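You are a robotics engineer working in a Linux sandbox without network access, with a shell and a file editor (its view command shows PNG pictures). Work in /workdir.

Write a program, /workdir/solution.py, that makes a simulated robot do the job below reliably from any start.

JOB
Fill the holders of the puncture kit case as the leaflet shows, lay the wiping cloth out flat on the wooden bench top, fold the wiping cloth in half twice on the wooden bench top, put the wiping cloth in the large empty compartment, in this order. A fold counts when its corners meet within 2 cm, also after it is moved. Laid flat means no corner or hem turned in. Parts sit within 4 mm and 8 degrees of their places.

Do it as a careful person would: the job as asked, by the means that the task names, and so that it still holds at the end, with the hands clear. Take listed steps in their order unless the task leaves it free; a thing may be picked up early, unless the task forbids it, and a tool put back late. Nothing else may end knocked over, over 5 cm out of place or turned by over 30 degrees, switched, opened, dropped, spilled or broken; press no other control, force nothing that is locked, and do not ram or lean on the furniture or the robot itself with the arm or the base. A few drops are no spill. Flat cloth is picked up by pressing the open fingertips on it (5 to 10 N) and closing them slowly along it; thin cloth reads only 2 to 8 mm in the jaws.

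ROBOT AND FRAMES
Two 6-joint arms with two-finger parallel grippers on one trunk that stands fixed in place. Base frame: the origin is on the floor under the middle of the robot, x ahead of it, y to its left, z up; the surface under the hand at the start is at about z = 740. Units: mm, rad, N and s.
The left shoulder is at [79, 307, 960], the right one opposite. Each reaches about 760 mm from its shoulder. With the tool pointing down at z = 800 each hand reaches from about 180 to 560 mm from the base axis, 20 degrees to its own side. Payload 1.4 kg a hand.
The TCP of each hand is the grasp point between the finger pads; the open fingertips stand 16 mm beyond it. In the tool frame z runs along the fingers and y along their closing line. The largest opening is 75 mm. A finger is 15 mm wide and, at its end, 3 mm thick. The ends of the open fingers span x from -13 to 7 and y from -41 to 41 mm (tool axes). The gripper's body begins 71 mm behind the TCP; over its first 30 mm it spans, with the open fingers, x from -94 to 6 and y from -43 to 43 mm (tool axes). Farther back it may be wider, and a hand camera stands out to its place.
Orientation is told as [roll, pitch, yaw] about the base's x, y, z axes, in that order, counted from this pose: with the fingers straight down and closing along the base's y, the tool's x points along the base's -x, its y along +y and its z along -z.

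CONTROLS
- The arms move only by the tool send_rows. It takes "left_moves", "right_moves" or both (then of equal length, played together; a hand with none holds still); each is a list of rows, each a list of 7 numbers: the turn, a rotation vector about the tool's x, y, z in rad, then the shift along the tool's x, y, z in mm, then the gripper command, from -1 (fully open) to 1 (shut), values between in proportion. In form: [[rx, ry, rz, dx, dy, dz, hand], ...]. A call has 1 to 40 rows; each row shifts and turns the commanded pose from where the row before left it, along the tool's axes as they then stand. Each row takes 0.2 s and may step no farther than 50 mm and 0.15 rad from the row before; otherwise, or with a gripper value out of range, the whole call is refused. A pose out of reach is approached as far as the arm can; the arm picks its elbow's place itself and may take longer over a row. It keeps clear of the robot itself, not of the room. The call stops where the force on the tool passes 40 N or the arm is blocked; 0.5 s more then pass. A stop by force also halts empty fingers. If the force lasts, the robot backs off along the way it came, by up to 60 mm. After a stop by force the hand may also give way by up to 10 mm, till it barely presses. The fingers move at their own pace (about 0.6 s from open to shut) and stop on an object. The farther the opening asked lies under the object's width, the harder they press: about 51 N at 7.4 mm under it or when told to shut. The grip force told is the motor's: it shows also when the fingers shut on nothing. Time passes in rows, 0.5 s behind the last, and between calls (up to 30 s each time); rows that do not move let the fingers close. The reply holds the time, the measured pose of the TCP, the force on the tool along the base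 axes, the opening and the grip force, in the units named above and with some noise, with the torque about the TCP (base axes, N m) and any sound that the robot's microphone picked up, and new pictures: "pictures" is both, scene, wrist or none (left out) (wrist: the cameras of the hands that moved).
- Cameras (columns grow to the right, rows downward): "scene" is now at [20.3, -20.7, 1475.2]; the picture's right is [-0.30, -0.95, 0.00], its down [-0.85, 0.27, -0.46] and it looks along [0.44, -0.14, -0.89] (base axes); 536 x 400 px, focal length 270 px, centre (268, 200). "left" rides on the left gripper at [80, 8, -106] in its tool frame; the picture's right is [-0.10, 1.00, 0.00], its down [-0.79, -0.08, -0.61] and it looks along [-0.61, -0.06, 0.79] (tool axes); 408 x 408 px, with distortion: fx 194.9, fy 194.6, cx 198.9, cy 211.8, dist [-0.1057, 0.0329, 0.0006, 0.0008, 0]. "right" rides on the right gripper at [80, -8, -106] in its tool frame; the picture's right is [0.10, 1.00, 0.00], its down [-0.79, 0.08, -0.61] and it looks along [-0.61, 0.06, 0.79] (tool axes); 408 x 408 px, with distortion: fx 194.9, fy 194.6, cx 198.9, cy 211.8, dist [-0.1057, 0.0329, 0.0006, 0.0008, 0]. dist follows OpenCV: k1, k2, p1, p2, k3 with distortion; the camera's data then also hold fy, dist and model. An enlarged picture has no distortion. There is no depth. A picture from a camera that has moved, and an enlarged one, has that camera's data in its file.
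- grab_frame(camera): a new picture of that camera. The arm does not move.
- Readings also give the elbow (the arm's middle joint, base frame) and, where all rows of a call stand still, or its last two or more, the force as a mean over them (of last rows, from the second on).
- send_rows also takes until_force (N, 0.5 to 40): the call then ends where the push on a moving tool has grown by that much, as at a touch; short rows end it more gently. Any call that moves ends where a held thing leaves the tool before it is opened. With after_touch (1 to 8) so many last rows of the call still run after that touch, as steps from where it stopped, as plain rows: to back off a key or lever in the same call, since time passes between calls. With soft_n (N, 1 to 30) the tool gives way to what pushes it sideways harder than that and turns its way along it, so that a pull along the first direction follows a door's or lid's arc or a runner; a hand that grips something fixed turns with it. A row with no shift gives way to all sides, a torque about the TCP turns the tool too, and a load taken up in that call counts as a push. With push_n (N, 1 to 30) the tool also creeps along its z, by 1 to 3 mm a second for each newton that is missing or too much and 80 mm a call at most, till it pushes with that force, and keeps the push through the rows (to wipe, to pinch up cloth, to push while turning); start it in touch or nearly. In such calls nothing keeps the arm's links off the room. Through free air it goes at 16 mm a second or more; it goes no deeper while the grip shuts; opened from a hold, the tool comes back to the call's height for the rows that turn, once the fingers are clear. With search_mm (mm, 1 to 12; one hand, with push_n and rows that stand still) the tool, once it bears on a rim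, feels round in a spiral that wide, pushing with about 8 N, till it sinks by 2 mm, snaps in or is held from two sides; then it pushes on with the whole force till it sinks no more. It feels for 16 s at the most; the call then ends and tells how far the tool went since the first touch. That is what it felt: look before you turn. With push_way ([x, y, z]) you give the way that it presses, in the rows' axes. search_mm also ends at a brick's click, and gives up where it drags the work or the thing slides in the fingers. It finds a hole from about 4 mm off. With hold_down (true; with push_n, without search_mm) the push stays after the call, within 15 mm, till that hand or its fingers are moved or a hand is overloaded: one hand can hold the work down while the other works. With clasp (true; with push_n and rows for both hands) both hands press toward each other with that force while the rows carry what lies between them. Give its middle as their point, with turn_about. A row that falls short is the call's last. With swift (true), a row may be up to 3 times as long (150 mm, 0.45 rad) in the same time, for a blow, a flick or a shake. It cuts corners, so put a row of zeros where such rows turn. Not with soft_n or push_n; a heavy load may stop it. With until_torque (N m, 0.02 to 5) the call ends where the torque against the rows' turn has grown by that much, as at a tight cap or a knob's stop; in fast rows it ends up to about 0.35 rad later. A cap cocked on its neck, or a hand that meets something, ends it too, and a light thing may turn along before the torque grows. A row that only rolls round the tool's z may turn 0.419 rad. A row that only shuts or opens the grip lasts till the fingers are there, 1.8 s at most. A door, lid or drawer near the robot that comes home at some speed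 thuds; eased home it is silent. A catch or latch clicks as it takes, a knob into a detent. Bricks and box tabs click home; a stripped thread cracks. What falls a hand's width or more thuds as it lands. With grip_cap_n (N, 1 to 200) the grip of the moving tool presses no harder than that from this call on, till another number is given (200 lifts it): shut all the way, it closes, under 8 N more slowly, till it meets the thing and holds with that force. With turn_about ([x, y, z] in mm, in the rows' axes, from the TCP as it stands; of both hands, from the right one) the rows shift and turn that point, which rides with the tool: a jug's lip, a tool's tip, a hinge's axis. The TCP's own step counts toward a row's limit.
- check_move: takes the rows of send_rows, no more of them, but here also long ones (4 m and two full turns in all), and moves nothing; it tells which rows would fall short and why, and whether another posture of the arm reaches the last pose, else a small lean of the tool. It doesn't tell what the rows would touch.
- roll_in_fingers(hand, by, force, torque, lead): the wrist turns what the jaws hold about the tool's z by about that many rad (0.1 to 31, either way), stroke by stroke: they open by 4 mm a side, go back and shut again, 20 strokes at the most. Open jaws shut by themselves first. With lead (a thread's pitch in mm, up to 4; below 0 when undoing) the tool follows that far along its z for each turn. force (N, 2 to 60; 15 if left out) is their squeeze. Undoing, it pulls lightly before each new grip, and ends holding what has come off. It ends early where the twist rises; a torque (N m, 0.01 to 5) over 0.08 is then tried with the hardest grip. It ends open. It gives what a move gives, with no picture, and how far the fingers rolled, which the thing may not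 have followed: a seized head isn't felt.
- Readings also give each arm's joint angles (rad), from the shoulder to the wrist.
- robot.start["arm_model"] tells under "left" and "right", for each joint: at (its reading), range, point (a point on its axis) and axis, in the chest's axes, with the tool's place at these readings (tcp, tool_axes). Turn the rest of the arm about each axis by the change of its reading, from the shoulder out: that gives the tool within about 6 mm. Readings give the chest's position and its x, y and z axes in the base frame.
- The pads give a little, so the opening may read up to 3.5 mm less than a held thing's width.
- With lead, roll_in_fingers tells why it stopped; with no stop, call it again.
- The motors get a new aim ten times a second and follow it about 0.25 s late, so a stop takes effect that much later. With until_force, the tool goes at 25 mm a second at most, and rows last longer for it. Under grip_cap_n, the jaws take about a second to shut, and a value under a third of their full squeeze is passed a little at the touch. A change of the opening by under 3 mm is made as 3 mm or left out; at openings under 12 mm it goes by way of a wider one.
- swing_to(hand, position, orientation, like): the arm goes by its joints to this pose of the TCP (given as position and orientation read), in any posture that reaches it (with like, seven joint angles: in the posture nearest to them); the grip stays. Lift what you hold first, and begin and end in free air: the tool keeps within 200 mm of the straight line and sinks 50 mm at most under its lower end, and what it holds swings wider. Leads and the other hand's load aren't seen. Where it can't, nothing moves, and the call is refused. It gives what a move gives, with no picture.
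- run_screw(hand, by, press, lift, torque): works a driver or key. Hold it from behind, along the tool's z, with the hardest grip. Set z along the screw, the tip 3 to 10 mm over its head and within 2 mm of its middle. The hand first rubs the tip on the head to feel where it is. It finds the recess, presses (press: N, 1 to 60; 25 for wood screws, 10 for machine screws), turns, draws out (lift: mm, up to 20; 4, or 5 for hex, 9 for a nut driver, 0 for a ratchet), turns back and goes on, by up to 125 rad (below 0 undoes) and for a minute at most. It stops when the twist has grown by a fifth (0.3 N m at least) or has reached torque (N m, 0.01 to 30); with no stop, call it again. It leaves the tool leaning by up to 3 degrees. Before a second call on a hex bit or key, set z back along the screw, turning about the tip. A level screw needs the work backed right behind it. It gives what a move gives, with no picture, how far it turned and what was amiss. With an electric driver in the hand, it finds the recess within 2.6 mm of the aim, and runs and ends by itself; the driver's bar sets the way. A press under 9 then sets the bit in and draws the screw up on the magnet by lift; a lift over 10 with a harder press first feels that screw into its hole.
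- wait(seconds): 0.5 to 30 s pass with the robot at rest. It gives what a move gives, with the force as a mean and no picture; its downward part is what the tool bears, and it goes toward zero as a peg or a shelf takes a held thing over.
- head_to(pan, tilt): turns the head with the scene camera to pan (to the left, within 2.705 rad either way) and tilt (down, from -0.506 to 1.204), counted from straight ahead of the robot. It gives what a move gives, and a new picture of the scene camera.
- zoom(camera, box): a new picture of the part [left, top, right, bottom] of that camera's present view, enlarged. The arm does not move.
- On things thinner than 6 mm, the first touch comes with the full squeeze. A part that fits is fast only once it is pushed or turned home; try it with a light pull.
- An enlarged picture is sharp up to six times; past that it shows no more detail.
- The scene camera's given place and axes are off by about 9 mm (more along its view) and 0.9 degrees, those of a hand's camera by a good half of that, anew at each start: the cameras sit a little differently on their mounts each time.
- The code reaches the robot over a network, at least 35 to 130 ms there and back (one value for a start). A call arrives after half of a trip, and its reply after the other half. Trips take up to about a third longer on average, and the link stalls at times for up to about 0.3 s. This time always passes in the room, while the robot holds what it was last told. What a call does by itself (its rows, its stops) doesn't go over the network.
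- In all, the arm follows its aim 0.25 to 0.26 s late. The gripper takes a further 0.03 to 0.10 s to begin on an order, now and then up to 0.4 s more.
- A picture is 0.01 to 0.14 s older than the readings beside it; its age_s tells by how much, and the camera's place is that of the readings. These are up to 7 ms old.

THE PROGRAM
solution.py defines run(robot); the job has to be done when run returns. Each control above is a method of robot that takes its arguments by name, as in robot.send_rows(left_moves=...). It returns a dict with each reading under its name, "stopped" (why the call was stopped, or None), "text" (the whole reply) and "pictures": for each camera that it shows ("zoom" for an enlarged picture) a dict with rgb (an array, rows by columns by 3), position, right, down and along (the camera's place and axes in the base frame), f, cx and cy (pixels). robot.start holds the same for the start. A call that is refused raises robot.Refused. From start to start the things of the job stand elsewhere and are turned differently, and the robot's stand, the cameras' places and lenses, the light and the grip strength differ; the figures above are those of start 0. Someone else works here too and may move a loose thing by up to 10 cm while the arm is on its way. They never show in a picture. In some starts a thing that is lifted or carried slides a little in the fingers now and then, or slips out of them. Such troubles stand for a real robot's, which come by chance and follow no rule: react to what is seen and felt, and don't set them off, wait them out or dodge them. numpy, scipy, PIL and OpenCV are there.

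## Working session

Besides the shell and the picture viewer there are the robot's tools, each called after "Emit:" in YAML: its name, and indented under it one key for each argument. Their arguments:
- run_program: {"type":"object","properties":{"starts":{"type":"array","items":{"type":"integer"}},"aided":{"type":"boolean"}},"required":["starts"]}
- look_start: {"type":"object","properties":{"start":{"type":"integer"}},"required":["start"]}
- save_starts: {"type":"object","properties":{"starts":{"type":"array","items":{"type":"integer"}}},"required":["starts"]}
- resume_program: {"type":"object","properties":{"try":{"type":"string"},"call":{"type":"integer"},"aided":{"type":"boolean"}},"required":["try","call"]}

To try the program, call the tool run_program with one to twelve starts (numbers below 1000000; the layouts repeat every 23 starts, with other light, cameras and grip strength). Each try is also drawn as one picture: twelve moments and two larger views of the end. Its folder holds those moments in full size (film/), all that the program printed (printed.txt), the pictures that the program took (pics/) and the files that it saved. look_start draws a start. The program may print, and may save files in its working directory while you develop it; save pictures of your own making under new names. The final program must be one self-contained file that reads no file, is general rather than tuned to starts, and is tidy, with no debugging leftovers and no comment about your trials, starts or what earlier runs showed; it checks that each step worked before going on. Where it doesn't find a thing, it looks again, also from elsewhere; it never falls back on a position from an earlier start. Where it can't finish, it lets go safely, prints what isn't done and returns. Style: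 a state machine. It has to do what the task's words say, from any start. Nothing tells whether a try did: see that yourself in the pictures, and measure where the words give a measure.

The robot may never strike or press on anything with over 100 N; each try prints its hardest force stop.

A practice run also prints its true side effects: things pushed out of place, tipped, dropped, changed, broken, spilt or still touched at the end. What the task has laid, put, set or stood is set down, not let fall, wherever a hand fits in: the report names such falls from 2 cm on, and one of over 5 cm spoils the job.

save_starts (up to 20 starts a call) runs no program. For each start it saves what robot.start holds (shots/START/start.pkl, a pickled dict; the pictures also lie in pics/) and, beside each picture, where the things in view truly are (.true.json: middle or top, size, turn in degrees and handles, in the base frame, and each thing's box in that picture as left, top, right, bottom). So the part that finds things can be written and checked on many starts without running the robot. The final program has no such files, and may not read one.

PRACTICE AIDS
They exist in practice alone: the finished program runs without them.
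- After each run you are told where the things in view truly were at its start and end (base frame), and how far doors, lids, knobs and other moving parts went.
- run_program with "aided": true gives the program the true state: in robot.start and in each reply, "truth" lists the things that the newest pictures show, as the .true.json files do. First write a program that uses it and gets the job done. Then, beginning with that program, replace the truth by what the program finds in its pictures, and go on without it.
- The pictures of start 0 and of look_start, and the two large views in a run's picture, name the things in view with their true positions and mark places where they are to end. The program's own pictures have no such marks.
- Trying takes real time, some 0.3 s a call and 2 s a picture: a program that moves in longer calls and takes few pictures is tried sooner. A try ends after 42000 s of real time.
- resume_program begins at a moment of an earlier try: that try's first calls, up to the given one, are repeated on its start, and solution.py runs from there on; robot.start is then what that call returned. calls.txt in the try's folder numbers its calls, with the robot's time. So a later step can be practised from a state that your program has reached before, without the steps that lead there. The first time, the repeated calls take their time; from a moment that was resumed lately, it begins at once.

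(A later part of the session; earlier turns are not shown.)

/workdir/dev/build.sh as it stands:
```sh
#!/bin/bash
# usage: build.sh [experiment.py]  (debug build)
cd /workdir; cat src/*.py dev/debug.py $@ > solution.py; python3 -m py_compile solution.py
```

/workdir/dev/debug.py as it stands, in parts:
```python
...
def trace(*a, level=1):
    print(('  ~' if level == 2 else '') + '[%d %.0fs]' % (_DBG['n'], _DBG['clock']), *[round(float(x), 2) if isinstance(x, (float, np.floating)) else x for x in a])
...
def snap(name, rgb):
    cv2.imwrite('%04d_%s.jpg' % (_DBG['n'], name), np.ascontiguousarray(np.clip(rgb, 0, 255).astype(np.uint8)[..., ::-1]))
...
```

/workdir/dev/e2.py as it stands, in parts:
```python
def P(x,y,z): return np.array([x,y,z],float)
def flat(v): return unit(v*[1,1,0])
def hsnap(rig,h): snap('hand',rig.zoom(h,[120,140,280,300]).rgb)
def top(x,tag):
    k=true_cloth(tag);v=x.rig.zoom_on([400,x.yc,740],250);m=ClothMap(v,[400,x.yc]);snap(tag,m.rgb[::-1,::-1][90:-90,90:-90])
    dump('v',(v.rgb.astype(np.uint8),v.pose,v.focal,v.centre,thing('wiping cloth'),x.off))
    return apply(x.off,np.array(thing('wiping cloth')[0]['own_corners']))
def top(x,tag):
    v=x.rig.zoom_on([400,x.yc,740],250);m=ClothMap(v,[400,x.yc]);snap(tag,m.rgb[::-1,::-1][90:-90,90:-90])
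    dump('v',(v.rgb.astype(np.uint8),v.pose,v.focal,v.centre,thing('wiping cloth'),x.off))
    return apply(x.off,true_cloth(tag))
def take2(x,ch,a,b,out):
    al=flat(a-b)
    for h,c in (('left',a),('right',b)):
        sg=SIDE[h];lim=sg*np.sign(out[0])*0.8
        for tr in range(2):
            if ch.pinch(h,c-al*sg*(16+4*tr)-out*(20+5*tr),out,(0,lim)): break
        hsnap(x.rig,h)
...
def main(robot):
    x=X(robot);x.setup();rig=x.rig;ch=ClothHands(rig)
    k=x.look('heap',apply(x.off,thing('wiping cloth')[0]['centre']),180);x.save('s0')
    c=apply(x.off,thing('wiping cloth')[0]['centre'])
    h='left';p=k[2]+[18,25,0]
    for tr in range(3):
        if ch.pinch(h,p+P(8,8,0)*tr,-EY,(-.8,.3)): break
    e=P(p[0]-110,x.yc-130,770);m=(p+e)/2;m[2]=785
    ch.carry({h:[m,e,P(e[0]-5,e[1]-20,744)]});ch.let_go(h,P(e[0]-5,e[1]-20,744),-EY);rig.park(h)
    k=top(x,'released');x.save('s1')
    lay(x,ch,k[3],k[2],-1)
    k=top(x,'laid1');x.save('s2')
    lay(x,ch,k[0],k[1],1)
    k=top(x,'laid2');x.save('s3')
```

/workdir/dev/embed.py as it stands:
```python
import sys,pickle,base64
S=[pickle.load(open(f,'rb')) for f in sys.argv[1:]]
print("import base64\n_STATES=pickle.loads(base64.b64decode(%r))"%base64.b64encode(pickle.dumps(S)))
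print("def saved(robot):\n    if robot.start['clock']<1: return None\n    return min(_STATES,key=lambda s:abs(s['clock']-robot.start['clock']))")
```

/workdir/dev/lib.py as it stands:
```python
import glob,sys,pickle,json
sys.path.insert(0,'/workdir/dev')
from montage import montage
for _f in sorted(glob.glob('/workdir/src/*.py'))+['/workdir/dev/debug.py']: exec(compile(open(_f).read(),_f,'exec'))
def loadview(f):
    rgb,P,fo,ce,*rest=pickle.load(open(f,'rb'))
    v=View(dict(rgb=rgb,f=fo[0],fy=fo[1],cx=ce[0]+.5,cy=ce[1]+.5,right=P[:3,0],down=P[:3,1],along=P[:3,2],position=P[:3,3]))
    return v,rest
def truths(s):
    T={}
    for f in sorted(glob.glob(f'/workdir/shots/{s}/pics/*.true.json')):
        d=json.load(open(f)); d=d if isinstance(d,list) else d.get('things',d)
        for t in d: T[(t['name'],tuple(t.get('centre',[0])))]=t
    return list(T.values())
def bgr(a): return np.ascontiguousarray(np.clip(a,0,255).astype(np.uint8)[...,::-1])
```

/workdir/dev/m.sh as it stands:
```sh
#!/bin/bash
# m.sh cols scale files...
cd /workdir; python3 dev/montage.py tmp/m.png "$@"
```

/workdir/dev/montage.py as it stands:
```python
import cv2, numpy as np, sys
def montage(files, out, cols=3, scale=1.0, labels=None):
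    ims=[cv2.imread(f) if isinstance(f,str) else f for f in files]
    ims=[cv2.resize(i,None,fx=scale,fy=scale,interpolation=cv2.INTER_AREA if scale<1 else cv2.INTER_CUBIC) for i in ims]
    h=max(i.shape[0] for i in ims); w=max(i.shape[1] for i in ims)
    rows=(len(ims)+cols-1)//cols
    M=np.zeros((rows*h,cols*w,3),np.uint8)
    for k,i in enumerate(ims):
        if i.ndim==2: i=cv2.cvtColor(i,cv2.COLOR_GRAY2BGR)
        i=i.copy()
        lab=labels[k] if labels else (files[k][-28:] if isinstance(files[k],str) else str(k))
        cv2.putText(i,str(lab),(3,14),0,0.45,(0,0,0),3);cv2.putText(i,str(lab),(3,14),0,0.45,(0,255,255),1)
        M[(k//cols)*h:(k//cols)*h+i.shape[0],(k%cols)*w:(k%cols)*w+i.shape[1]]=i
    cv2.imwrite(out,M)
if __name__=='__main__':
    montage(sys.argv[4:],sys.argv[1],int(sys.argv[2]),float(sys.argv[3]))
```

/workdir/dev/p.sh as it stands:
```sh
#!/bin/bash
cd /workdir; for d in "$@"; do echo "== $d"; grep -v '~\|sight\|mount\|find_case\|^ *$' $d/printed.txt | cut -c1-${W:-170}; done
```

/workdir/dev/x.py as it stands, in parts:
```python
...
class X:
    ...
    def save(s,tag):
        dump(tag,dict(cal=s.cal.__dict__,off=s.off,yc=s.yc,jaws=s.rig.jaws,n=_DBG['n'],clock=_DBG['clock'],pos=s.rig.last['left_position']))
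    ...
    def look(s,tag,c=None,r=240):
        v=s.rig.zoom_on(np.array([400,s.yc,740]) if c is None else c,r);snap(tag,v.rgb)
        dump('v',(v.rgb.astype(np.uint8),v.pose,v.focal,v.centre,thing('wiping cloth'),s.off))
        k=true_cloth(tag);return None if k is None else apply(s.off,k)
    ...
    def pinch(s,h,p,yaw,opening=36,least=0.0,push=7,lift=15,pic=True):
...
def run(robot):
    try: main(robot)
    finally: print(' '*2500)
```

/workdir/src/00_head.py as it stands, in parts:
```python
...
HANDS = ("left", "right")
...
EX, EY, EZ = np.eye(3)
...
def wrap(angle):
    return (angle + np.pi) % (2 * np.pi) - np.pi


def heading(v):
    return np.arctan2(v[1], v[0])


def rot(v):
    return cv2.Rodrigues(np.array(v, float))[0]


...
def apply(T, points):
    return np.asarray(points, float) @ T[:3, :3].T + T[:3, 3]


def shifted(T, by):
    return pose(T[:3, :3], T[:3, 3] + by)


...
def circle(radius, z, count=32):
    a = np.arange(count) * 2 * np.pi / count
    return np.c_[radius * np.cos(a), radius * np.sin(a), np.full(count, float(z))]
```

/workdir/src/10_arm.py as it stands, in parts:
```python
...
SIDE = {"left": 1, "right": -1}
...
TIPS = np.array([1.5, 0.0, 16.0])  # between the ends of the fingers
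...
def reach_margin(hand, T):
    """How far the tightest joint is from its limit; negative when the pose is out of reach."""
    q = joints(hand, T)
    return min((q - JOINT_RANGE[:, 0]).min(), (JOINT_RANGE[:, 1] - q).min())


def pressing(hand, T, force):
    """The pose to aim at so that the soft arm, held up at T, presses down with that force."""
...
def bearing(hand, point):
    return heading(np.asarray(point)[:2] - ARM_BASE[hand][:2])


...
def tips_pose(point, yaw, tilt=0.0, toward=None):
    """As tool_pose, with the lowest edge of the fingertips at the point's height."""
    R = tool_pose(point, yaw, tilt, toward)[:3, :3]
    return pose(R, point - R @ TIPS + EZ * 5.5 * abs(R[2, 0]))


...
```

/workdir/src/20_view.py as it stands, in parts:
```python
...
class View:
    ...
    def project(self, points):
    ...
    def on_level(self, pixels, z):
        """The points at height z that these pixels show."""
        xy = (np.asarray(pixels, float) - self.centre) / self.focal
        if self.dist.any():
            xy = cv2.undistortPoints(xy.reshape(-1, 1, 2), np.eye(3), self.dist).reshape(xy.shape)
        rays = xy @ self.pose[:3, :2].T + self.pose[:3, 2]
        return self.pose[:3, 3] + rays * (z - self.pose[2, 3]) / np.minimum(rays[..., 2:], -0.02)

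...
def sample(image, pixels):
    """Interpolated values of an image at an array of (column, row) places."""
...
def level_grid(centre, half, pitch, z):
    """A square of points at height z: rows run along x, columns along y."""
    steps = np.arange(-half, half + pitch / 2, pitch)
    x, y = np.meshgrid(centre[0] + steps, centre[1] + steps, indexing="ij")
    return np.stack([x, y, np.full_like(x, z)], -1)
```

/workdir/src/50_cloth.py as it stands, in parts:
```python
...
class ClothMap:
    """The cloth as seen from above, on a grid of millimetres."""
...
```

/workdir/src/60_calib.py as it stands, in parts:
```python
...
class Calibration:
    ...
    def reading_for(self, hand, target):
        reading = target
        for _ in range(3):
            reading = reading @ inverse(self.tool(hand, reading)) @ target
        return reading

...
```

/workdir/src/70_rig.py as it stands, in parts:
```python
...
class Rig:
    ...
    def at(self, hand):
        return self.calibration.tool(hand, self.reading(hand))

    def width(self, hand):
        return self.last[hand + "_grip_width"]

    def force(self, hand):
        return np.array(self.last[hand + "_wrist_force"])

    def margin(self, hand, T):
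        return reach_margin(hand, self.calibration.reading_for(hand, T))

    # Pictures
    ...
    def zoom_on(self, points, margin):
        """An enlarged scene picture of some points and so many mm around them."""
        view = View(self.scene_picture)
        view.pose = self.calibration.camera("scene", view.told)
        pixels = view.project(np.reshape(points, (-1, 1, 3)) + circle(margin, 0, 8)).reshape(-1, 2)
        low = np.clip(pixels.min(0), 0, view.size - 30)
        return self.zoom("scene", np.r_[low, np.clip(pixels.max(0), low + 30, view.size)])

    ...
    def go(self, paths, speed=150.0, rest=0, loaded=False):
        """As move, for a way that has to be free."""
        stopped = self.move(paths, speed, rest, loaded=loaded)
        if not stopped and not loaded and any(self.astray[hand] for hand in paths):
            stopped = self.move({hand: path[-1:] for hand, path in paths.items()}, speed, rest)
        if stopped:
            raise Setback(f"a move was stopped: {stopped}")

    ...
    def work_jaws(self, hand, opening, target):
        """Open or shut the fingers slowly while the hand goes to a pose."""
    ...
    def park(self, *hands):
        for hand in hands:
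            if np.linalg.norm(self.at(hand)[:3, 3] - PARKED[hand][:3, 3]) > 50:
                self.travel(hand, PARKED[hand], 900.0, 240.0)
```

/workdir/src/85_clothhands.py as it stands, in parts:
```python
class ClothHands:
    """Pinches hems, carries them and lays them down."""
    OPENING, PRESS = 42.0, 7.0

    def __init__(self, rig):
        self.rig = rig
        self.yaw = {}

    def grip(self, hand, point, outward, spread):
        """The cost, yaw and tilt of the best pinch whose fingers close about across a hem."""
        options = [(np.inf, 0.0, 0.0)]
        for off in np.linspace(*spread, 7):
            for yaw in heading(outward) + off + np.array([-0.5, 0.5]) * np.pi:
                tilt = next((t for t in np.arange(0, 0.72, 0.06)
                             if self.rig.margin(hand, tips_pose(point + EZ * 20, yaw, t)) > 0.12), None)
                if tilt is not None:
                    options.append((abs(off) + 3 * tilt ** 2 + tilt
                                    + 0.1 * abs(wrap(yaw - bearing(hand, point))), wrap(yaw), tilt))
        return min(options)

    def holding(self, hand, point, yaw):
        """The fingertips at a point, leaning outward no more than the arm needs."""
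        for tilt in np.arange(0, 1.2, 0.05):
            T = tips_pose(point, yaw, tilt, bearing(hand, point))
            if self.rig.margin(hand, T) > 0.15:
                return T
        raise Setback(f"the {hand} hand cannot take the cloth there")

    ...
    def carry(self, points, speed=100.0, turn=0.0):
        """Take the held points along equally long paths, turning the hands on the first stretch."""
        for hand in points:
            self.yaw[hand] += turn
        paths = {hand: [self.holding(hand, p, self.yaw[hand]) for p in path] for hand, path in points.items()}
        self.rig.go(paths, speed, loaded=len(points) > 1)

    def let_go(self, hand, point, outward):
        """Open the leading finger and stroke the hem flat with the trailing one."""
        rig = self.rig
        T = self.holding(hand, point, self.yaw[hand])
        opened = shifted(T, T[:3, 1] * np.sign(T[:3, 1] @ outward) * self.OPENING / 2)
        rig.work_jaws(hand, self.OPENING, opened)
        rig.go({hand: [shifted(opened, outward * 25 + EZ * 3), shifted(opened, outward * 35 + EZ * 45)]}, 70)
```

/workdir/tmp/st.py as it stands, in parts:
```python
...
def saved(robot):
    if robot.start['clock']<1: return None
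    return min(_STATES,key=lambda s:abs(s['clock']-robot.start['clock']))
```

View /workdir/tmp/m.png

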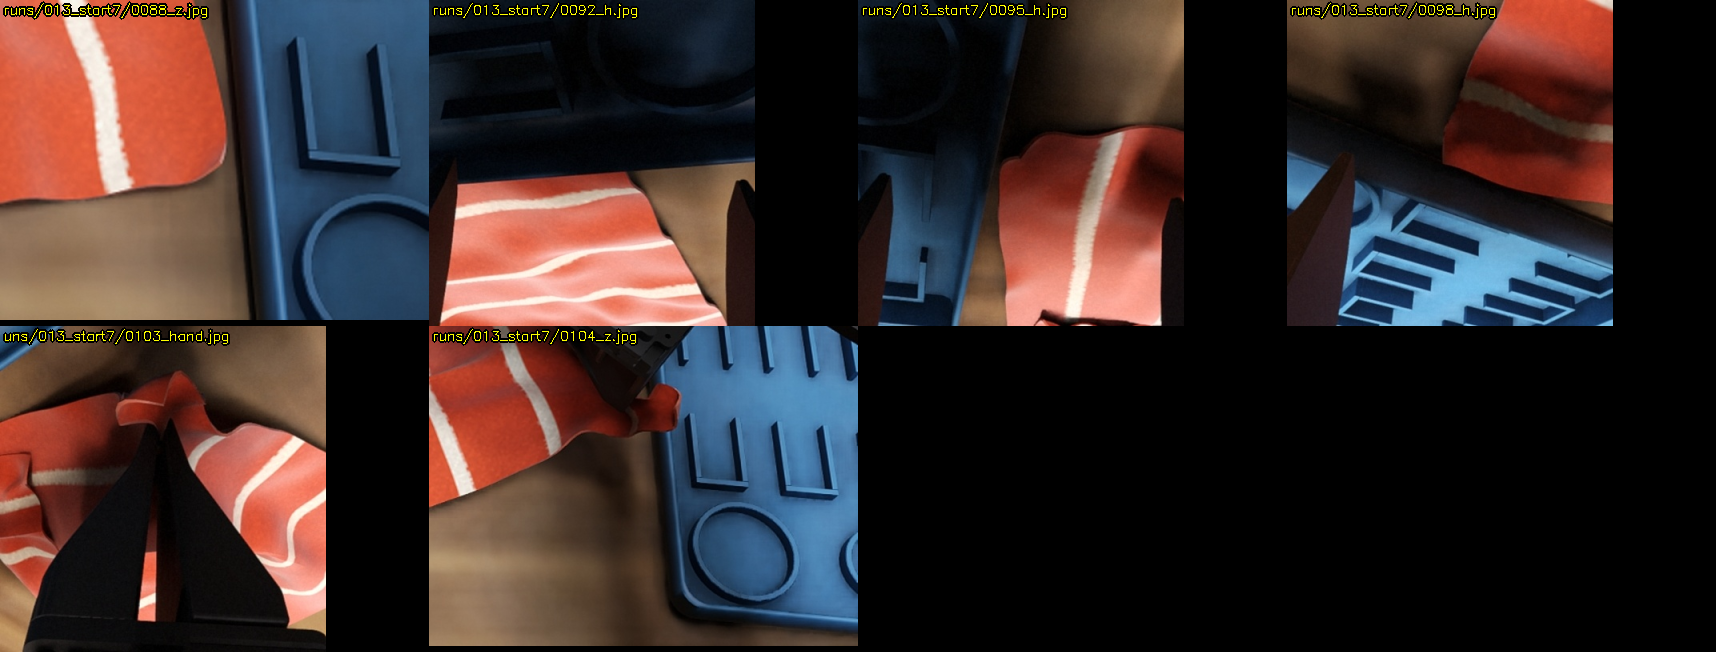

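```bash
cd /workdir && python3 - <<'E'
s=open('src/70_rig.py').read()
s=s.replace('''    def margin(self, hand, T):
        return reach_margin(hand, self.calibration.reading_for(hand, T))
''','''    def margin(self, hand, T, room=0.0):
        """The joints' margin at a pose, and so many mm farther from the shoulder."""
        reading = self.calibration.reading_for(hand, T)
        beyond = shifted(reading, rot(EZ * bearing(hand, T[:3, 3])) @ EX * room)
        return min(reach_margin(hand, reading), reach_margin(hand, beyond))
''')
open('src/70_rig.py','w').write(s)
s=open('src/85_clothhands.py').read()
s=s.replace("if self.rig.margin(hand, T) > 0.15:","if self.rig.margin(hand, shifted(T, EZ * 15), 30) > 0.1:")
s=s.replace("tips_pose(point + EZ * 20, yaw, t)) > 0.12","tips_pose(point + EZ * 30, yaw, t), 20) > 0.1")
s=s.replace("rig.go({hand: [shifted(opened, outward * 25 + EZ * 3), shifted(opened, outward * 35 + EZ * 45)]}, 70)","tips = apply(opened, TIPS)\n        self.carry({hand: [tips + outward * 25 + EZ * 3, tips + outward * 35 + EZ * 45]}, 70)")
s=s.replace("42.0, 7.0","42.0, 8.5")
open('src/85_clothhands.py','w').write(s)
s=open('dev/x.py').read()
s=s.replace("    finally: print","""    except Exception as e:
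        import traceback;print('CRASH',repr(e),[(f.name,f.lineno) for f in traceback.extract_tb(e.__traceback__)])
    finally: print""")
open('dev/x.py','w').write(s)
s=open('dev/montage.py').read()
s=s.replace("    ims=[cv2.imread","    files=files or [np.zeros((20,20,3),np.uint8)]\n    ims=[cv2.imread")
open('dev/montage.py','w').write(s)
E
sed -i 's/e=P(p\[0\]-110,x.yc-130,770)/e=P(p[0]-130,x.yc-100,770)/' dev/e2.py; dev/build.sh dev/x.py dev/e2.py
```

```text
(no output)
```

Emit:
run_program:
  starts: [1,4,7]
  aided: true

```text
start 1: the program ran to its end; ended at 126 s after 81 calls; force stops 0; side effects: wiping cloth is still touched; picture: runs/016_start1/film.png
truly, at the start (base frame, mm): puncture kit case middle [389.0, -122.0, 751.0], turned 118.0 degrees; tyre lever middle [337.0, 268.0, 755.0], turned -74.0 degrees; tyre lever middle [330.0, 153.0, 755.0], turned -90.0 degrees; gas cartridge middle [330.0, 197.0, 760.0], turned -90.0 degrees; gas cartridge middle [330.0, 107.0, 760.0], turned -90.0 degrees; patch tin middle [200.0, 114.0, 760.0], turned -90.0 degrees; spoke key middle [200.0, 184.0, 757.0], turned -90.0 degrees; glue bottle middle [225.0, 242.0, 775.0], turned -52.0 degrees; wiping cloth middle [610.0, 237.0, 761.0], its own corners [[646.0, 266.0, 741.0], [678.0, 196.0, 741.0], [530.0, 184.0, 741.0], [574.0, 355.0, 741.0]], 32% lying open; wooden bench top top [540.0, -250.0, 740.0], turned -90.0 degrees; large empty compartment top [304.0, -167.0, 744.0], turned 118.0 degrees; puncture parts board middle [270.0, 175.0, 746.0], turned -90.0 degrees
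truly, at the end (base frame, mm): puncture kit case middle [402.0, -545.0, 751.0], turned 120.0 degrees; gas cartridge middle [330.0, 107.0, 760.0], turned -90.0 degrees; patch tin middle [200.0, 114.0, 760.0], turned -90.0 degrees; spoke key middle [200.0, 184.0, 757.0], turned -90.0 degrees; wiping cloth middle [368.0, -86.0, 743.0], its own corners [[488.0, 62.0, 743.0], [490.0, -199.0, 743.0], [264.0, -236.0, 757.0], [237.0, 35.0, 741.0]], 91% lying open; wooden bench top top [540.0, -250.0, 740.0], turned -90.0 degrees; large empty compartment top [319.0, -594.0, 744.0], turned 120.0 degrees; puncture parts board middle [270.0, 175.0, 746.0], turned -90.0 degrees

start 4: the program ran to its end; ended at 119 s after 76 calls; force stops 0; side effects: wiping cloth is still touched; picture: runs/016_start4/film.png
truly, at the start (base frame, mm): puncture kit case middle [402.0, 99.0, 751.0], turned -89.0 degrees; tyre lever middle [377.0, 389.0, 755.0], turned -91.0 degrees; tyre lever middle [375.0, 299.0, 755.0], turned -91.0 degrees; gas cartridge middle [295.0, 396.0, 760.0], turned 173.0 degrees; gas cartridge middle [374.0, 252.0, 760.0], turned -91.0 degrees; patch tin middle [244.0, 263.0, 760.0], turned -91.0 degrees; spoke key middle [245.0, 333.0, 757.0], turned -91.0 degrees; glue bottle middle [247.0, 392.0, 775.0], turned -91.0 degrees; wiping cloth middle [573.0, 433.0, 753.0], its own corners [[617.0, 457.0, 744.0], [635.0, 392.0, 741.0], [452.0, 383.0, 741.0], [500.0, 545.0, 722.0]], 32% lying open; wooden bench top top [590.0, -100.0, 740.0], turned -90.0 degrees; large empty compartment top [498.0, 101.0, 744.0], turned -89.0 degrees; puncture parts board middle [315.0, 322.0, 746.0], turned -91.0 degrees
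truly, at the end (base frame, mm): puncture kit case middle [402.0, -368.0, 751.0], turned -89.0 degrees; tyre lever middle [375.0, 299.0, 755.0], turned -91.0 degrees; gas cartridge middle [374.0, 252.0, 760.0], turned -91.0 degrees; patch tin middle [244.0, 263.0, 760.0], turned -91.0 degrees; spoke key middle [245.0, 333.0, 757.0], turned -91.0 degrees; wiping cloth middle [399.0, 2.0, 747.0], its own corners [[524.0, 98.0, 741.0], [507.0, 11.0, 741.0], [305.0, -165.0, 741.0], [279.0, 89.0, 756.0]], 68% lying open; wooden bench top top [590.0, -100.0, 740.0], turned -90.0 degrees; large empty compartment top [498.0, -367.0, 744.0], turned -89.0 degrees; puncture parts board middle [315.0, 322.0, 746.0], turned -91.0 degrees

start 7: the program ran to its end; ended at 189 s after 110 calls; force stops 0; side effects: none; picture: runs/016_start7/film.png
truly, at the start (base frame, mm): puncture kit case middle [450.0, -86.0, 751.0], turned -94.0 degrees; tyre lever middle [369.0, 239.0, 755.0], turned -90.0 degrees; tyre lever middle [370.0, 149.0, 755.0], turned -90.0 degrees; gas cartridge middle [370.0, 193.0, 760.0], turned -90.0 degrees; gas cartridge middle [370.0, 103.0, 760.0], turned -90.0 degrees; patch tin middle [240.0, 110.0, 760.0], turned -90.0 degrees; spoke key middle [240.0, 180.0, 757.0], turned -90.0 degrees; glue bottle middle [265.0, 233.0, 775.0], turned 167.0 degrees; wiping cloth middle [622.0, 235.0, 752.0], its own corners [[654.0, 244.0, 743.0], [671.0, 186.0, 741.0], [503.0, 199.0, 743.0], [598.0, 364.0, 742.0]], 33% lying open; wooden bench top top [590.0, -250.0, 740.0], turned -90.0 degrees; large empty compartment top [546.0, -92.0, 744.0], turned -94.0 degrees; puncture parts board middle [310.0, 171.0, 746.0], turned -90.0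 degrees
truly, at the end (base frame, mm): puncture kit case middle [448.0, -504.0, 751.0], turned -94.0 degrees; tyre lever middle [369.0, 239.0, 755.0], turned -90.0 degrees; tyre lever middle [370.0, 149.0, 755.0], turned -90.0 degrees; gas cartridge middle [370.0, 193.0, 760.0], turned -90.0 degrees; gas cartridge middle [370.0, 103.0, 760.0], turned -90.0 degrees; patch tin middle [240.0, 110.0, 760.0], turned -90.0 degrees; spoke key middle [240.0, 180.0, 757.0], turned -90.0 degrees; glue bottle middle [265.0, 233.0, 775.0], turned 167.0 degrees; wiping cloth middle [369.0, -137.0, 743.0], its own corners [[494.0, 7.0, 750.0], [495.0, -260.0, 741.0], [248.0, -286.0, 744.0], [257.0, -9.0, 741.0]], 93% lying open; wooden bench top top [590.0, -250.0, 740.0], turned -90.0 degrees; large empty compartment top [544.0, -511.0, 744.0], turned -94.0 degrees; puncture parts board middle [310.0, 171.0, 746.0], turned -90.0 degrees
```

```bash
cd /workdir && dev/p.sh runs/016* | grep -v 'wall\|slid\|heap';  dev/m.sh 9 0.5 $(ls runs/016*/*.jpg | grep -v heap)
```

```text
== runs/016_start1
[53 70s] pinch left -0.07 0.18 4.8 [-5.61 -9.19 -5.99] [-0.8 -1.6  8.3]
[54 71s] lifted 2.7
[61 87s] TRUE cloth released [[556, -35, 741], [584, -93, 741], [416, -293, 749], [341, -45, 741]] 0.55 783.0 
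[64 95s] pinch left -1.28 0.06 0.0 [-11.43  -0.1   -1.02] [-2.4  0.   7.9]
[65 96s] NOTE send_rows stopped in row 4 (left hand): the held thing left the tool; the commanded pose is now the measured one
[65 96s] lifted 0.0
[68 102s] pinch left -1.28 0.06 2.9 [-10.36  -1.32  -1.5 ] [-2.5  0.3  8.5]
[69 103s] lifted 2.7
[73 110s] pinch right -1.28 0.0 1.1 [-9.24 -5.42 -1.77] [-1.4 -1.7  9.8]
[74 112s] lifted 1.1
[76 116s] go 2.7 1.1 [-0.5  0.3  0.2] [-5.9  0.5 -3.4] [ 523.38   10.87 1013.35] [ 522.05 -240.51 1015.01]
[78 118s] TRUE cloth hang [[524, 30, 771], [504, -211, 772], [505, -239, 1028], [513, 32, 1011]] 0.1 1031.0 
[79 122s] go 2.7 1.1 [ 0.4 -1.6  1.1] [ 1.6  0.6 -0.1] [274.46   9.03 742.94] [ 274.9  -239.06  747.91]
[81 126s] NOTE send_rows {'left hand out of reach, approached as far as the arm can': "row 3 (row 3: the arm would meet the robot's body; short by 11.0 mm and 0.0 rad)"}
CRASH Setback("a move was stopped: left hand out of reach, approached as far as the arm can: row 3 (row 3: the arm would meet the robot's body; short by 11.0 mm and 0.0 r
== runs/016_start4
[53 75s] pinch left -0.07 0.0 0.0 [ -1.41 -10.78  -2.81] [-2.  -2.3  7.9]
[54 76s] lifted 0.0
[57 82s] pinch left -0.07 0.0 2.6 [-2.87 -9.45 -3.21] [-1.7 -2.3  6.3]
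[58 83s] lifted 2.6
[65 99s] TRUE cloth released [[532, 83, 741], [507, 11, 741], [312, -171, 743], [267, 98, 741]] 0.67 772.0 
[68 107s] pinch left -1.39 0.0 0.0 [-13.25  -1.93   0.89] [-3.6 -0.2  9.9]
[69 108s] lifted 0.0
[73 114s] pinch left -1.39 0.0 2.9 [-11.08  -0.27   0.66] [-2.7  0.3 10.6]
[74 115s] lifted 2.6
[76 119s] NOTE send_rows {'right hand out of reach, approached as far as the arm can': 'row 15 (row 15: the arm would meet the other arm; short by 9.0 mm and 0.035 rad)'}
CRASH Setback('a move was stopped: right hand out of reach, approached as far as the arm can: row 15 (row 15: the arm would meet the other arm; short by 9.0 mm and 0.035 
== runs/016_start7
[53 71s] pinch left -0.07 0.12 2.4 [-3.12 -7.45 -5.04] [ 2.  -1.5  6.7]
[54 72s] lifted 2.4
[59 86s] TRUE cloth released [[597, -32, 741], [576, -91, 741], [383, -266, 742], [338, -3, 742]] 0.63 779.0 
[62 93s] pinch left -1.4 0.0 0.0 [-12.71  -1.08  -0.97] [-1.8  0.6  8. ]
[63 95s] NOTE send_rows stopped in row 3 (left hand): the held thing left the tool; the commanded pose is now the measured one
[63 95s] lifted 0.0
[66 100s] pinch left -1.4 0.0 2.6 [-11.73  -1.65  -1.37] [-3.2  0.8  7.7]
[67 101s] lifted 2.6
[71 108s] pinch right -1.4 0.0 2.6 [-9.17 -3.5  -0.99] [-3.  -1.6 11.4]
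[72 110s] lifted 2.6
[74 114s] go 2.6 2.6 [-3.2  2.1 -2.7] [-4.   1.7 -3.7] [ 521.36    3.12 1018.09] [ 522.4  -240.27 1015.39]
[76 115s] TRUE cloth hang [[524, 17, 778], [512, -232, 770], [516, -260, 1025], [520, 12, 1017]] 0.08 1037.0 
[77 120s] go 2.5 2.5 [ 0.6 -0.8 -0.7] [ 2.5 -0.2 -1.2] [278.05  -0.64 746.37] [ 276.05 -240.55  748.21]
[84 136s] TRUE cloth laid1 [[518, 16, 742], [514, -248, 741], [246, -263, 746], [264, 9, 741]] 0.94 755.0 
[88 145s] pinch left -1.31 0.36 1.7 [ 4.45  4.38 -4.7 ] [ 2.3 -1.3  7.8]
[89 146s] lifted 1.6
[93 154s] pinch right 1.56 0.0 0.0 [ 6.6  -0.25 -1.36] [3.2 1.1 6.5]
[94 155s] lifted 0.0
[97 161s] pinch right 1.56 0.0 3.6 [ 5.52  1.72 -1.6 ] [5.2 0.4 6.7]
[98 163s] lifted 2.3
[100 167s] go 1.6 2.2 [ 1.7 -2.7  0.9] [ 2.4 -0.8  2.2] [ 226.19    3.22 1017.32] [ 224.58 -241.13 1011.52]
[102 169s] TRUE cloth hang [[223, 2, 1015], [227, -261, 1011], [224, -279, 766], [238, -4, 759]] 0.1 1024.0 
[103 174s] go 1.6 2.3 [ 3.4 -2.7  0.2] [-5.1  0.   0.9] [480.34   1.84 754.68] [ 482.98 -241.57  747.77]
[110 189s] TRUE cloth laid2 [[494, 7, 750], [495, -260, 741], [248, -286, 744], [257, -9, 741]] 0.93 754.0 
```

View /workdir/tmp/m.png

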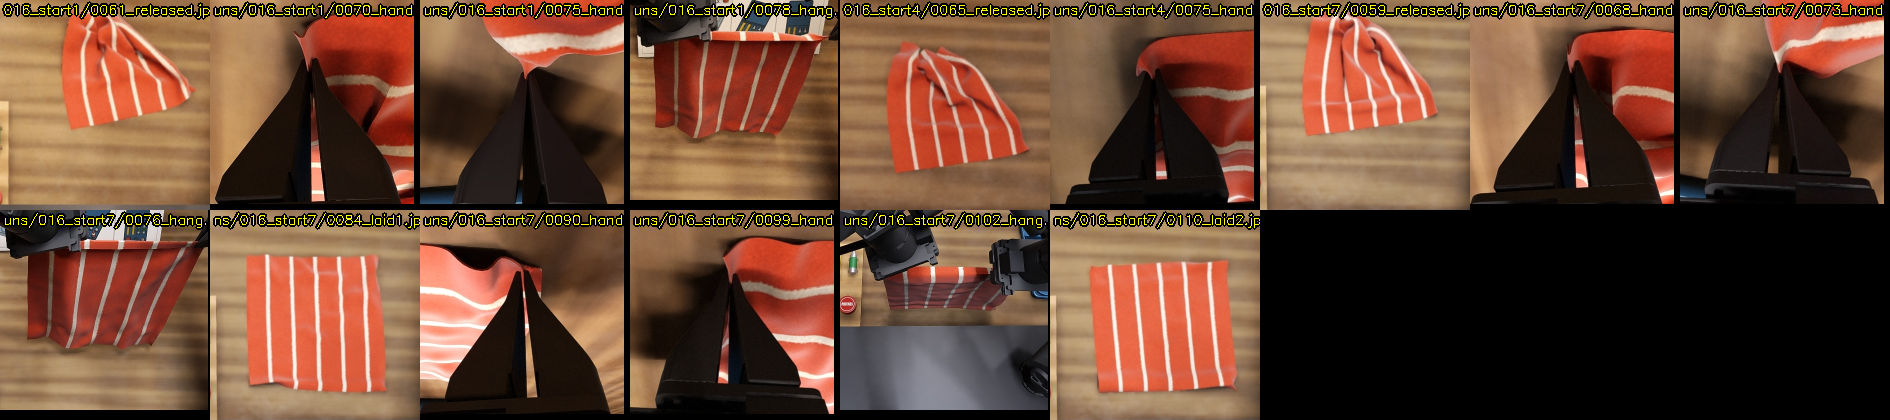

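```bash
cd /workdir && cat > tmp/a.py <<'E'
exec(open('dev/lib.py').read())
ims=[]
for f in sorted(glob.glob('runs/016_start7/*_v.pkl'))[1:]:
    v,(t,off)=loadview(f);k=apply(off,t[0]['own_corners']);c=k.mean(0)
    g=level_grid(c,175,0.6,741);im=bgr(sample(v.rgb,v.project(g)))
    for p in v.on_level(v.project(k),741):
        q=(p-g[0,0])/0.6;cv2.circle(im,(int(q[1]),int(q[0])),3,(255,0,0),-1)
    ims.append(im[::-1,::-1].copy());m=ClothMap(v,c)
    print(m.area,cv2.minAreaRect(m.points[:,:2].astype(np.float32)),t[0]['corners'])
montage(ims,'tmp/m.png',3)
E
python3 tmp/a.py
```

```text
47753 ((479.3162841796875, -118.01263427734375), (254.8433380126953, 267.91766357421875), 6.788974285125732) [[383.0, -266.0, 742.0], [557.0, -138.0, 747.0], [597.0, -32.0, 741.0], [338.0, -3.0, 742.0]]
72264 ((383.37432861328125, -122.1519775390625), (281.0, 276.0), 90.0) [[246.0, -263.0, 746.0], [514.0, -248.0, 741.0], [518.0, 16.0, 742.0], [257.0, 10.0, 752.0]]
70820 ((374.3953552246094, -135.4752197265625), (263.75994873046875, 285.17138671875), 3.1798300743103027) [[248.0, -286.0, 744.0], [501.0, -262.0, 752.0], [494.0, 7.0, 750.0], [244.0, -8.0, 741.0]]
```

View /workdir/tmp/m.png

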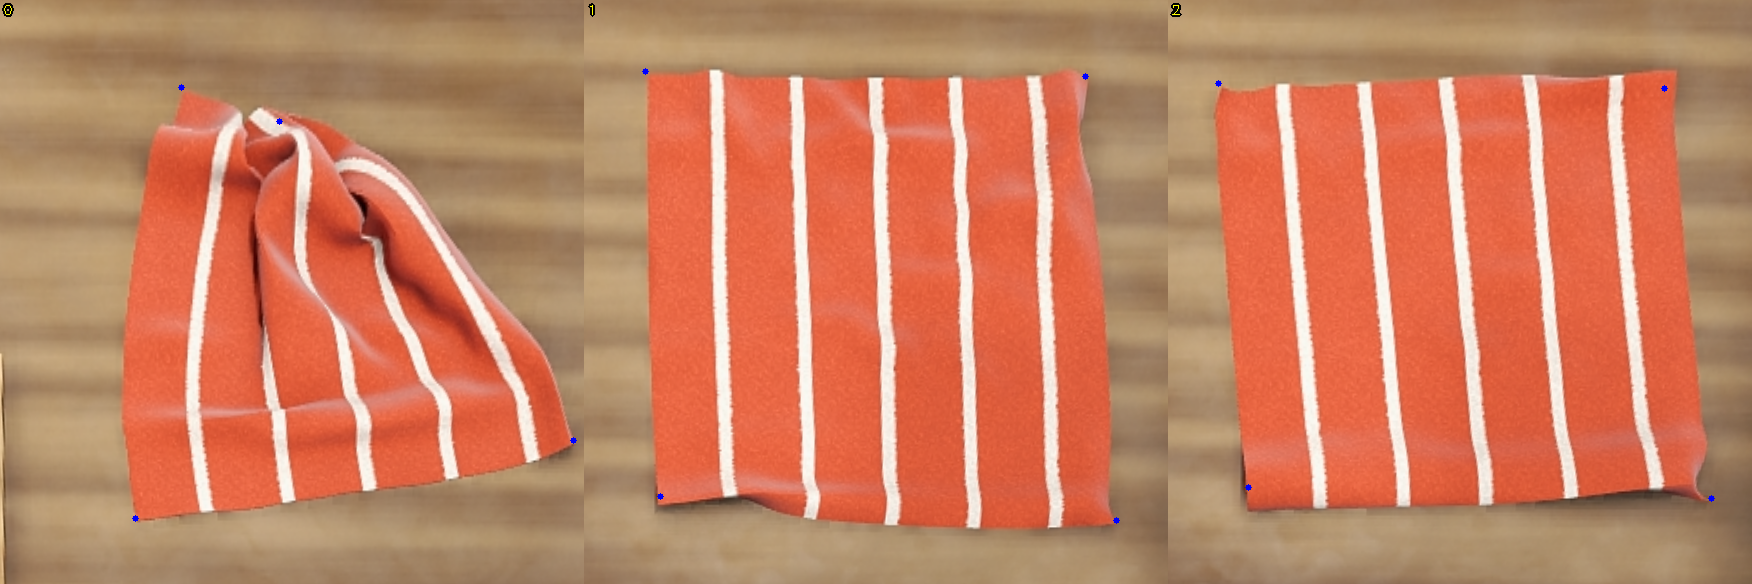

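```bash
cd /workdir && python3 - <<'E'
s=open('dev/e2.py').read()
a=s.index('def top(');b=s.index('def top(',a+5)
open('dev/y.py','w').write(s[:a]+s[b:s.index('def take2')].replace("[90:-90,90:-90]","[130:-80,110:-110]").replace("250);m","215);m"))
E
cat > dev/e3.py <<'E'
def release(x,ch,h,point,out,mode):
    rig=x.rig;T=ch.holding(h,point,ch.yaw[h]);ac=T[:3,1]*np.sign(T[:3,1]@out)
    if mode=='D':
        T=shifted(T,EZ*(741-point[2]));rig.go({h:[T,pressing(h,T,5)]},50,loaded=True)
        rig.work_jaws(h,56,pressing(h,shifted(T,ac*20),5));rig.go({h:[shifted(T,ac*20+EZ*40)]},70)
    else:
        T=shifted(T,EZ*(745-point[2]));rig.go({h:[T]},50)
        rig.work_jaws(h,56,shifted(T,ac*10));rig.go({h:[shifted(T,ac*10+EZ*40)]},70)
def lay(x,ch,a,b,sg,side,mode):
    rig=x.rig;al=flat(a-b);out=np.cross(al,EZ)*sg;d=50 if mode=='D' else 32
    for h,c in (('left',a),('right',b)):
        s=SIDE[h]
        for tr in range(2):
            if (ch.pinch(h,c-al*s*d-out*17,al*s) if side else ch.pinch(h,c-al*s*17-out*d,out)): break
        hsnap(rig,h)
    w=142-(d if side else 17)
    def go(pts,speed,turn=0):
        ch.carry({h:[P(xx,x.yc+SIDE[h]*hw,z) for xx,z,hw in pts] for h in HANDS},speed,turn)
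        trace('go',rig.width('left'),rig.width('right'),rig.force('left'),rig.force('right'),apply(rig.at('left'),TIPS),apply(rig.at('right'),TIPS))
    x0=390-sg*150
    go([(380,850,w-20),(380,1000,w-5),(x0,1030,w)],120,wrap(np.pi/2-heading(al)));x.robot.wait(seconds=1);snap('hang',rig.zoom_on(P(x0,x.yc,900),220).rgb[:,60:-60])
    go([(x0,990,w),(x0+sg*60,870,w),(x0+sg*130,800,w),(x0+sg*220,770,w),(x0+sg*265,765,w)],100)
    for h in HANDS: release(x,ch,h,P(x0+sg*262,x.yc+SIDE[h]*w,765),EY*SIDE[h] if side else EX*sg,mode)
    rig.park(*HANDS)
def main(robot):
    x=X(robot,saved(robot));rig=x.rig;ch=ClothHands(rig)
    k=x.look('heap')
    lay(x,ch,k[3],k[2],-1,*VAR)
    k=top(x,'laid1');x.robot.wait(seconds=15);x.look('heap');x.save('s2')
E
python3 dev/embed.py runs/016_start*/*_s1.pkl > tmp/st.py; echo "VAR=(1,'D')" > tmp/v.py; dev/build.sh dev/x.py dev/y.py tmp/st.py tmp/v.py dev/e3.py
```

```text
(no output)
```

Emit:
resume_program:
  try: "016_start7"
  call: 59
  aided: true

```text
start 7: the program ran to its end; ended at 148 s after 30 calls; force stops 0; side effects: none; picture: runs/017_start7/film.png
truly, at the start (base frame, mm): puncture kit case middle [450.0, -86.0, 751.0], turned -94.0 degrees; tyre lever middle [369.0, 239.0, 755.0], turned -90.0 degrees; tyre lever middle [370.0, 149.0, 755.0], turned -90.0 degrees; gas cartridge middle [370.0, 193.0, 760.0], turned -90.0 degrees; gas cartridge middle [370.0, 103.0, 760.0], turned -90.0 degrees; patch tin middle [240.0, 110.0, 760.0], turned -90.0 degrees; spoke key middle [240.0, 180.0, 757.0], turned -90.0 degrees; glue bottle middle [265.0, 233.0, 775.0], turned 167.0 degrees; wiping cloth middle [622.0, 235.0, 752.0], its own corners [[654.0, 244.0, 743.0], [671.0, 186.0, 741.0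], [503.0, 199.0, 743.0], [598.0, 364.0, 742.0]], 33% lying open; wooden bench top top [590.0, -250.0, 740.0], turned -90.0 degrees; large empty compartment top [546.0, -92.0, 744.0], turned -94.0 degrees; puncture parts board middle [310.0, 171.0, 746.0], turned -90.0 degrees
truly, at the end (base frame, mm): puncture kit case middle [448.0, -504.0, 751.0], turned -94.0 degrees; tyre lever middle [369.0, 239.0, 755.0], turned -90.0 degrees; tyre lever middle [370.0, 149.0, 755.0], turned -90.0 degrees; gas cartridge middle [370.0, 193.0, 760.0], turned -90.0 degrees; gas cartridge middle [370.0, 103.0, 760.0], turned -90.0 degrees; patch tin middle [240.0, 110.0, 760.0], turned -90.0 degrees; spoke key middle [240.0, 180.0, 757.0], turned -90.0 degrees; glue bottle middle [265.0, 233.0, 775.0], turned 167.0 degrees; wiping cloth middle [386.0, -125.0, 743.0], its own corners [[528.0, 8.0, 743.0], [512.0, -233.0, 741.0], [250.0, -258.0, 746.0], [254.0, 13.0, 742.0]], 94% lying open; wooden bench top top [590.0, -250.0, 740.0], turned -90.0 degrees; large empty compartment top [544.0, -511.0, 744.0], turned -94.0 degrees; puncture parts board middle [310.0, 171.0, 746.0], turned -90.0 degrees
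```

```bash
cd /workdir && echo "VAR=(1,'B')" > tmp/v.py; dev/build.sh dev/x.py dev/y.py tmp/st.py tmp/v.py dev/e3.py
```

```text
(no output)
```

Emit:
resume_program:
  try: "016_start7"
  call: 59
  aided: true

```text
start 7: the program ran to its end; ended at 148 s after 31 calls; force stops 0; side effects: none; picture: runs/018_start7/film.png
truly, at the start (base frame, mm): puncture kit case middle [450.0, -86.0, 751.0], turned -94.0 degrees; tyre lever middle [369.0, 239.0, 755.0], turned -90.0 degrees; tyre lever middle [370.0, 149.0, 755.0], turned -90.0 degrees; gas cartridge middle [370.0, 193.0, 760.0], turned -90.0 degrees; gas cartridge middle [370.0, 103.0, 760.0], turned -90.0 degrees; patch tin middle [240.0, 110.0, 760.0], turned -90.0 degrees; spoke key middle [240.0, 180.0, 757.0], turned -90.0 degrees; glue bottle middle [265.0, 233.0, 775.0], turned 167.0 degrees; wiping cloth middle [622.0, 235.0, 752.0], its own corners [[654.0, 244.0, 743.0], [671.0, 186.0, 741.0], [503.0, 199.0, 743.0], [598.0, 364.0, 742.0]], 33% lying open; wooden bench top top [590.0, -250.0, 740.0], turned -90.0 degrees; large empty compartment top [546.0, -92.0, 744.0], turned -94.0 degrees; puncture parts board middle [310.0, 171.0, 746.0], turned -90.0 degrees
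truly, at the end (base frame, mm): puncture kit case middle [448.0, -504.0, 751.0], turned -94.0 degrees; tyre lever middle [369.0, 239.0, 755.0], turned -90.0 degrees; tyre lever middle [370.0, 149.0, 755.0], turned -90.0 degrees; gas cartridge middle [370.0, 193.0, 760.0], turned -90.0 degrees; gas cartridge middle [370.0, 103.0, 760.0], turned -90.0 degrees; patch tin middle [240.0, 110.0, 760.0], turned -90.0 degrees; spoke key middle [240.0, 180.0, 757.0], turned -90.0 degrees; glue bottle middle [265.0, 233.0, 775.0], turned 167.0 degrees; wiping cloth middle [387.0, -127.0, 742.0], its own corners [[531.0, 6.0, 744.0], [508.0, -265.0, 741.0], [252.0, -252.0, 743.0], [261.0, 6.0, 741.0]], 95% lying open; wooden bench top top [590.0, -250.0, 740.0], turned -90.0 degrees; large empty compartment top [544.0, -511.0, 744.0], turned -94.0 degrees; puncture parts board middle [310.0, 171.0, 746.0], turned -90.0 degrees
```

```bash
cd /workdir && echo "VAR=(0,'B')" > tmp/v.py; dev/build.sh dev/x.py dev/y.py tmp/st.py tmp/v.py dev/e3.py
```

```text
(no output)
```

Emit:
resume_program:
  try: "016_start7"
  call: 59
  aided: true

```text
start 7: the program ran to its end; ended at 152 s after 33 calls; force stops 0; side effects: none; picture: runs/019_start7/film.png
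truly, at the start (base frame, mm): puncture kit case middle [450.0, -86.0, 751.0], turned -94.0 degrees; tyre lever middle [369.0, 239.0, 755.0], turned -90.0 degrees; tyre lever middle [370.0, 149.0, 755.0], turned -90.0 degrees; gas cartridge middle [370.0, 193.0, 760.0], turned -90.0 degrees; gas cartridge middle [370.0, 103.0, 760.0], turned -90.0 degrees; patch tin middle [240.0, 110.0, 760.0], turned -90.0 degrees; spoke key middle [240.0, 180.0, 757.0], turned -90.0 degrees; glue bottle middle [265.0, 233.0, 775.0], turned 167.0 degrees; wiping cloth middle [622.0, 235.0, 752.0], its own corners [[654.0, 244.0, 743.0], [671.0, 186.0, 741.0], [503.0, 199.0, 743.0], [598.0, 364.0, 742.0]], 33% lying open; wooden bench top top [590.0, -250.0, 740.0], turned -90.0 degrees; large empty compartment top [546.0, -92.0, 744.0], turned -94.0 degrees; puncture parts board middle [310.0, 171.0, 746.0], turned -90.0 degrees
truly, at the end (base frame, mm): puncture kit case middle [448.0, -504.0, 751.0], turned -94.0 degrees; tyre lever middle [369.0, 239.0, 755.0], turned -90.0 degrees; tyre lever middle [370.0, 149.0, 755.0], turned -90.0 degrees; gas cartridge middle [370.0, 193.0, 760.0], turned -90.0 degrees; gas cartridge middle [370.0, 103.0, 760.0], turned -90.0 degrees; patch tin middle [240.0, 110.0, 760.0], turned -90.0 degrees; spoke key middle [240.0, 180.0, 757.0], turned -90.0 degrees; glue bottle middle [265.0, 233.0, 775.0], turned 167.0 degrees; wiping cloth middle [389.0, -123.0, 742.0], its own corners [[524.0, 17.0, 742.0], [525.0, -249.0, 743.0], [265.0, -269.0, 744.0], [252.0, 7.0, 742.0]], 97% lying open; wooden bench top top [590.0, -250.0, 740.0], turned -90.0 degrees; large empty compartment top [544.0, -511.0, 744.0], turned -94.0 degrees; puncture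 parts board middle [310.0, 171.0, 746.0], turned -90.0 degrees
```

```bash
cd /workdir && dev/p.sh runs/01[789]* ;  dev/m.sh 4 0.8 $(ls runs/01[789]*/*.jpg | grep -v heap)
```

```text
== runs/017_start7
[64 87s] TRUE cloth heap [[597, -32, 741], [576, -91, 741], [383, -266, 742], [338, -3, 742]] 0.63 779.0 
[67 95s] pinch left 0.18 0.0 2.6 [-7.18 12.39 -1.78] [-1.4  2.8  8.9]
[68 96s] lifted 2.5
[72 103s] pinch right 0.18 0.0 2.6 [ -0.03 -11.31  -0.65] [ 1.3 -2.   8.8]
[73 104s] lifted 2.6
[75 109s] go 2.6 2.6 [-1.8  0.6 -1.9] [3.1 2.1 1.8] [ 534.6   -29.75 1039.78] [ 536.81 -211.37 1034.04]
[78 116s] go 2.5 2.6 [ 2.1 -2.8 -0.9] [ 3.8  0.7 -1.2] [277.63 -32.37 766.91] [ 275.01 -209.85  766.86]
[87 132s] TRUE cloth laid1 [[528, 8, 743], [512, -233, 741], [250, -258, 746], [254, 13, 742]] 0.94 761.0 
[89 148s] TRUE cloth heap [[528, 8, 743], [512, -233, 741], [250, -258, 746], [254, 13, 742]] 0.94 761.0 
== runs/018_start7
[64 87s] TRUE cloth heap [[597, -32, 741], [576, -91, 741], [383, -266, 742], [338, -3, 742]] 0.63 779.0 
[67 95s] pinch left 0.18 0.0 2.5 [-7.53  9.86 -1.55] [-1.9  2.   8.5]
[68 96s] lifted 2.5
[72 103s] pinch right 0.18 0.0 2.4 [ 0.49 -7.61 -1.12] [-1.1 -1.5  8.1]
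[73 104s] lifted 2.4
[75 108s] go 2.5 2.4 [ 2.2 -2.1  0.6] [-5.4 -1.7 -2.9] [ 535.51  -10.19 1043.15] [ 536.29 -229.1  1034.24]
[78 115s] go 2.5 2.4 [ 3.4 -3.2 -1. ] [ 1.9  1.4 -0.7] [276.83 -13.97 767.12] [ 274.39 -228.03  766.56]
[88 132s] TRUE cloth laid1 [[531, 6, 744], [508, -265, 741], [252, -252, 743], [261, 6, 741]] 0.95 754.0 
[90 147s] TRUE cloth heap [[531, 6, 744], [508, -265, 741], [252, -252, 743], [261, 6, 741]] 0.95 754.0 
== runs/019_start7
[64 87s] TRUE cloth heap [[597, -32, 741], [576, -91, 741], [383, -266, 742], [338, -3, 742]] 0.63 779.0 
[67 95s] pinch left -1.4 0.0 2.4 [-14.95  -1.96  -1.08] [-5.1  1.5  9.1]
[68 96s] lifted 2.4
[72 103s] pinch right -1.4 0.0 3.2 [-13.73  -3.41  -0.78] [-2.1 -1.4  8.2]
[73 105s] lifted 2.2
[75 109s] go 2.5 2.2 [-0.1 -1.   1.1] [-2.9  1.1 -2.7] [ 536.42    3.48 1036.51] [ 535.55 -243.43 1034.32]
[78 116s] go 2.4 2.2 [0.  0.9 0.4] [ 2.1  0.8 -1.6] [279.32   1.86 764.83] [ 281.53 -241.08  767.17]
[90 136s] TRUE cloth laid1 [[524, 17, 742], [525, -249, 743], [265, -269, 744], [252, 7, 742]] 0.97 751.0 
[92 152s] TRUE cloth heap [[524, 17, 742], [525, -249, 743], [265, -269, 744], [252, 7, 742]] 0.97 751.0 
```

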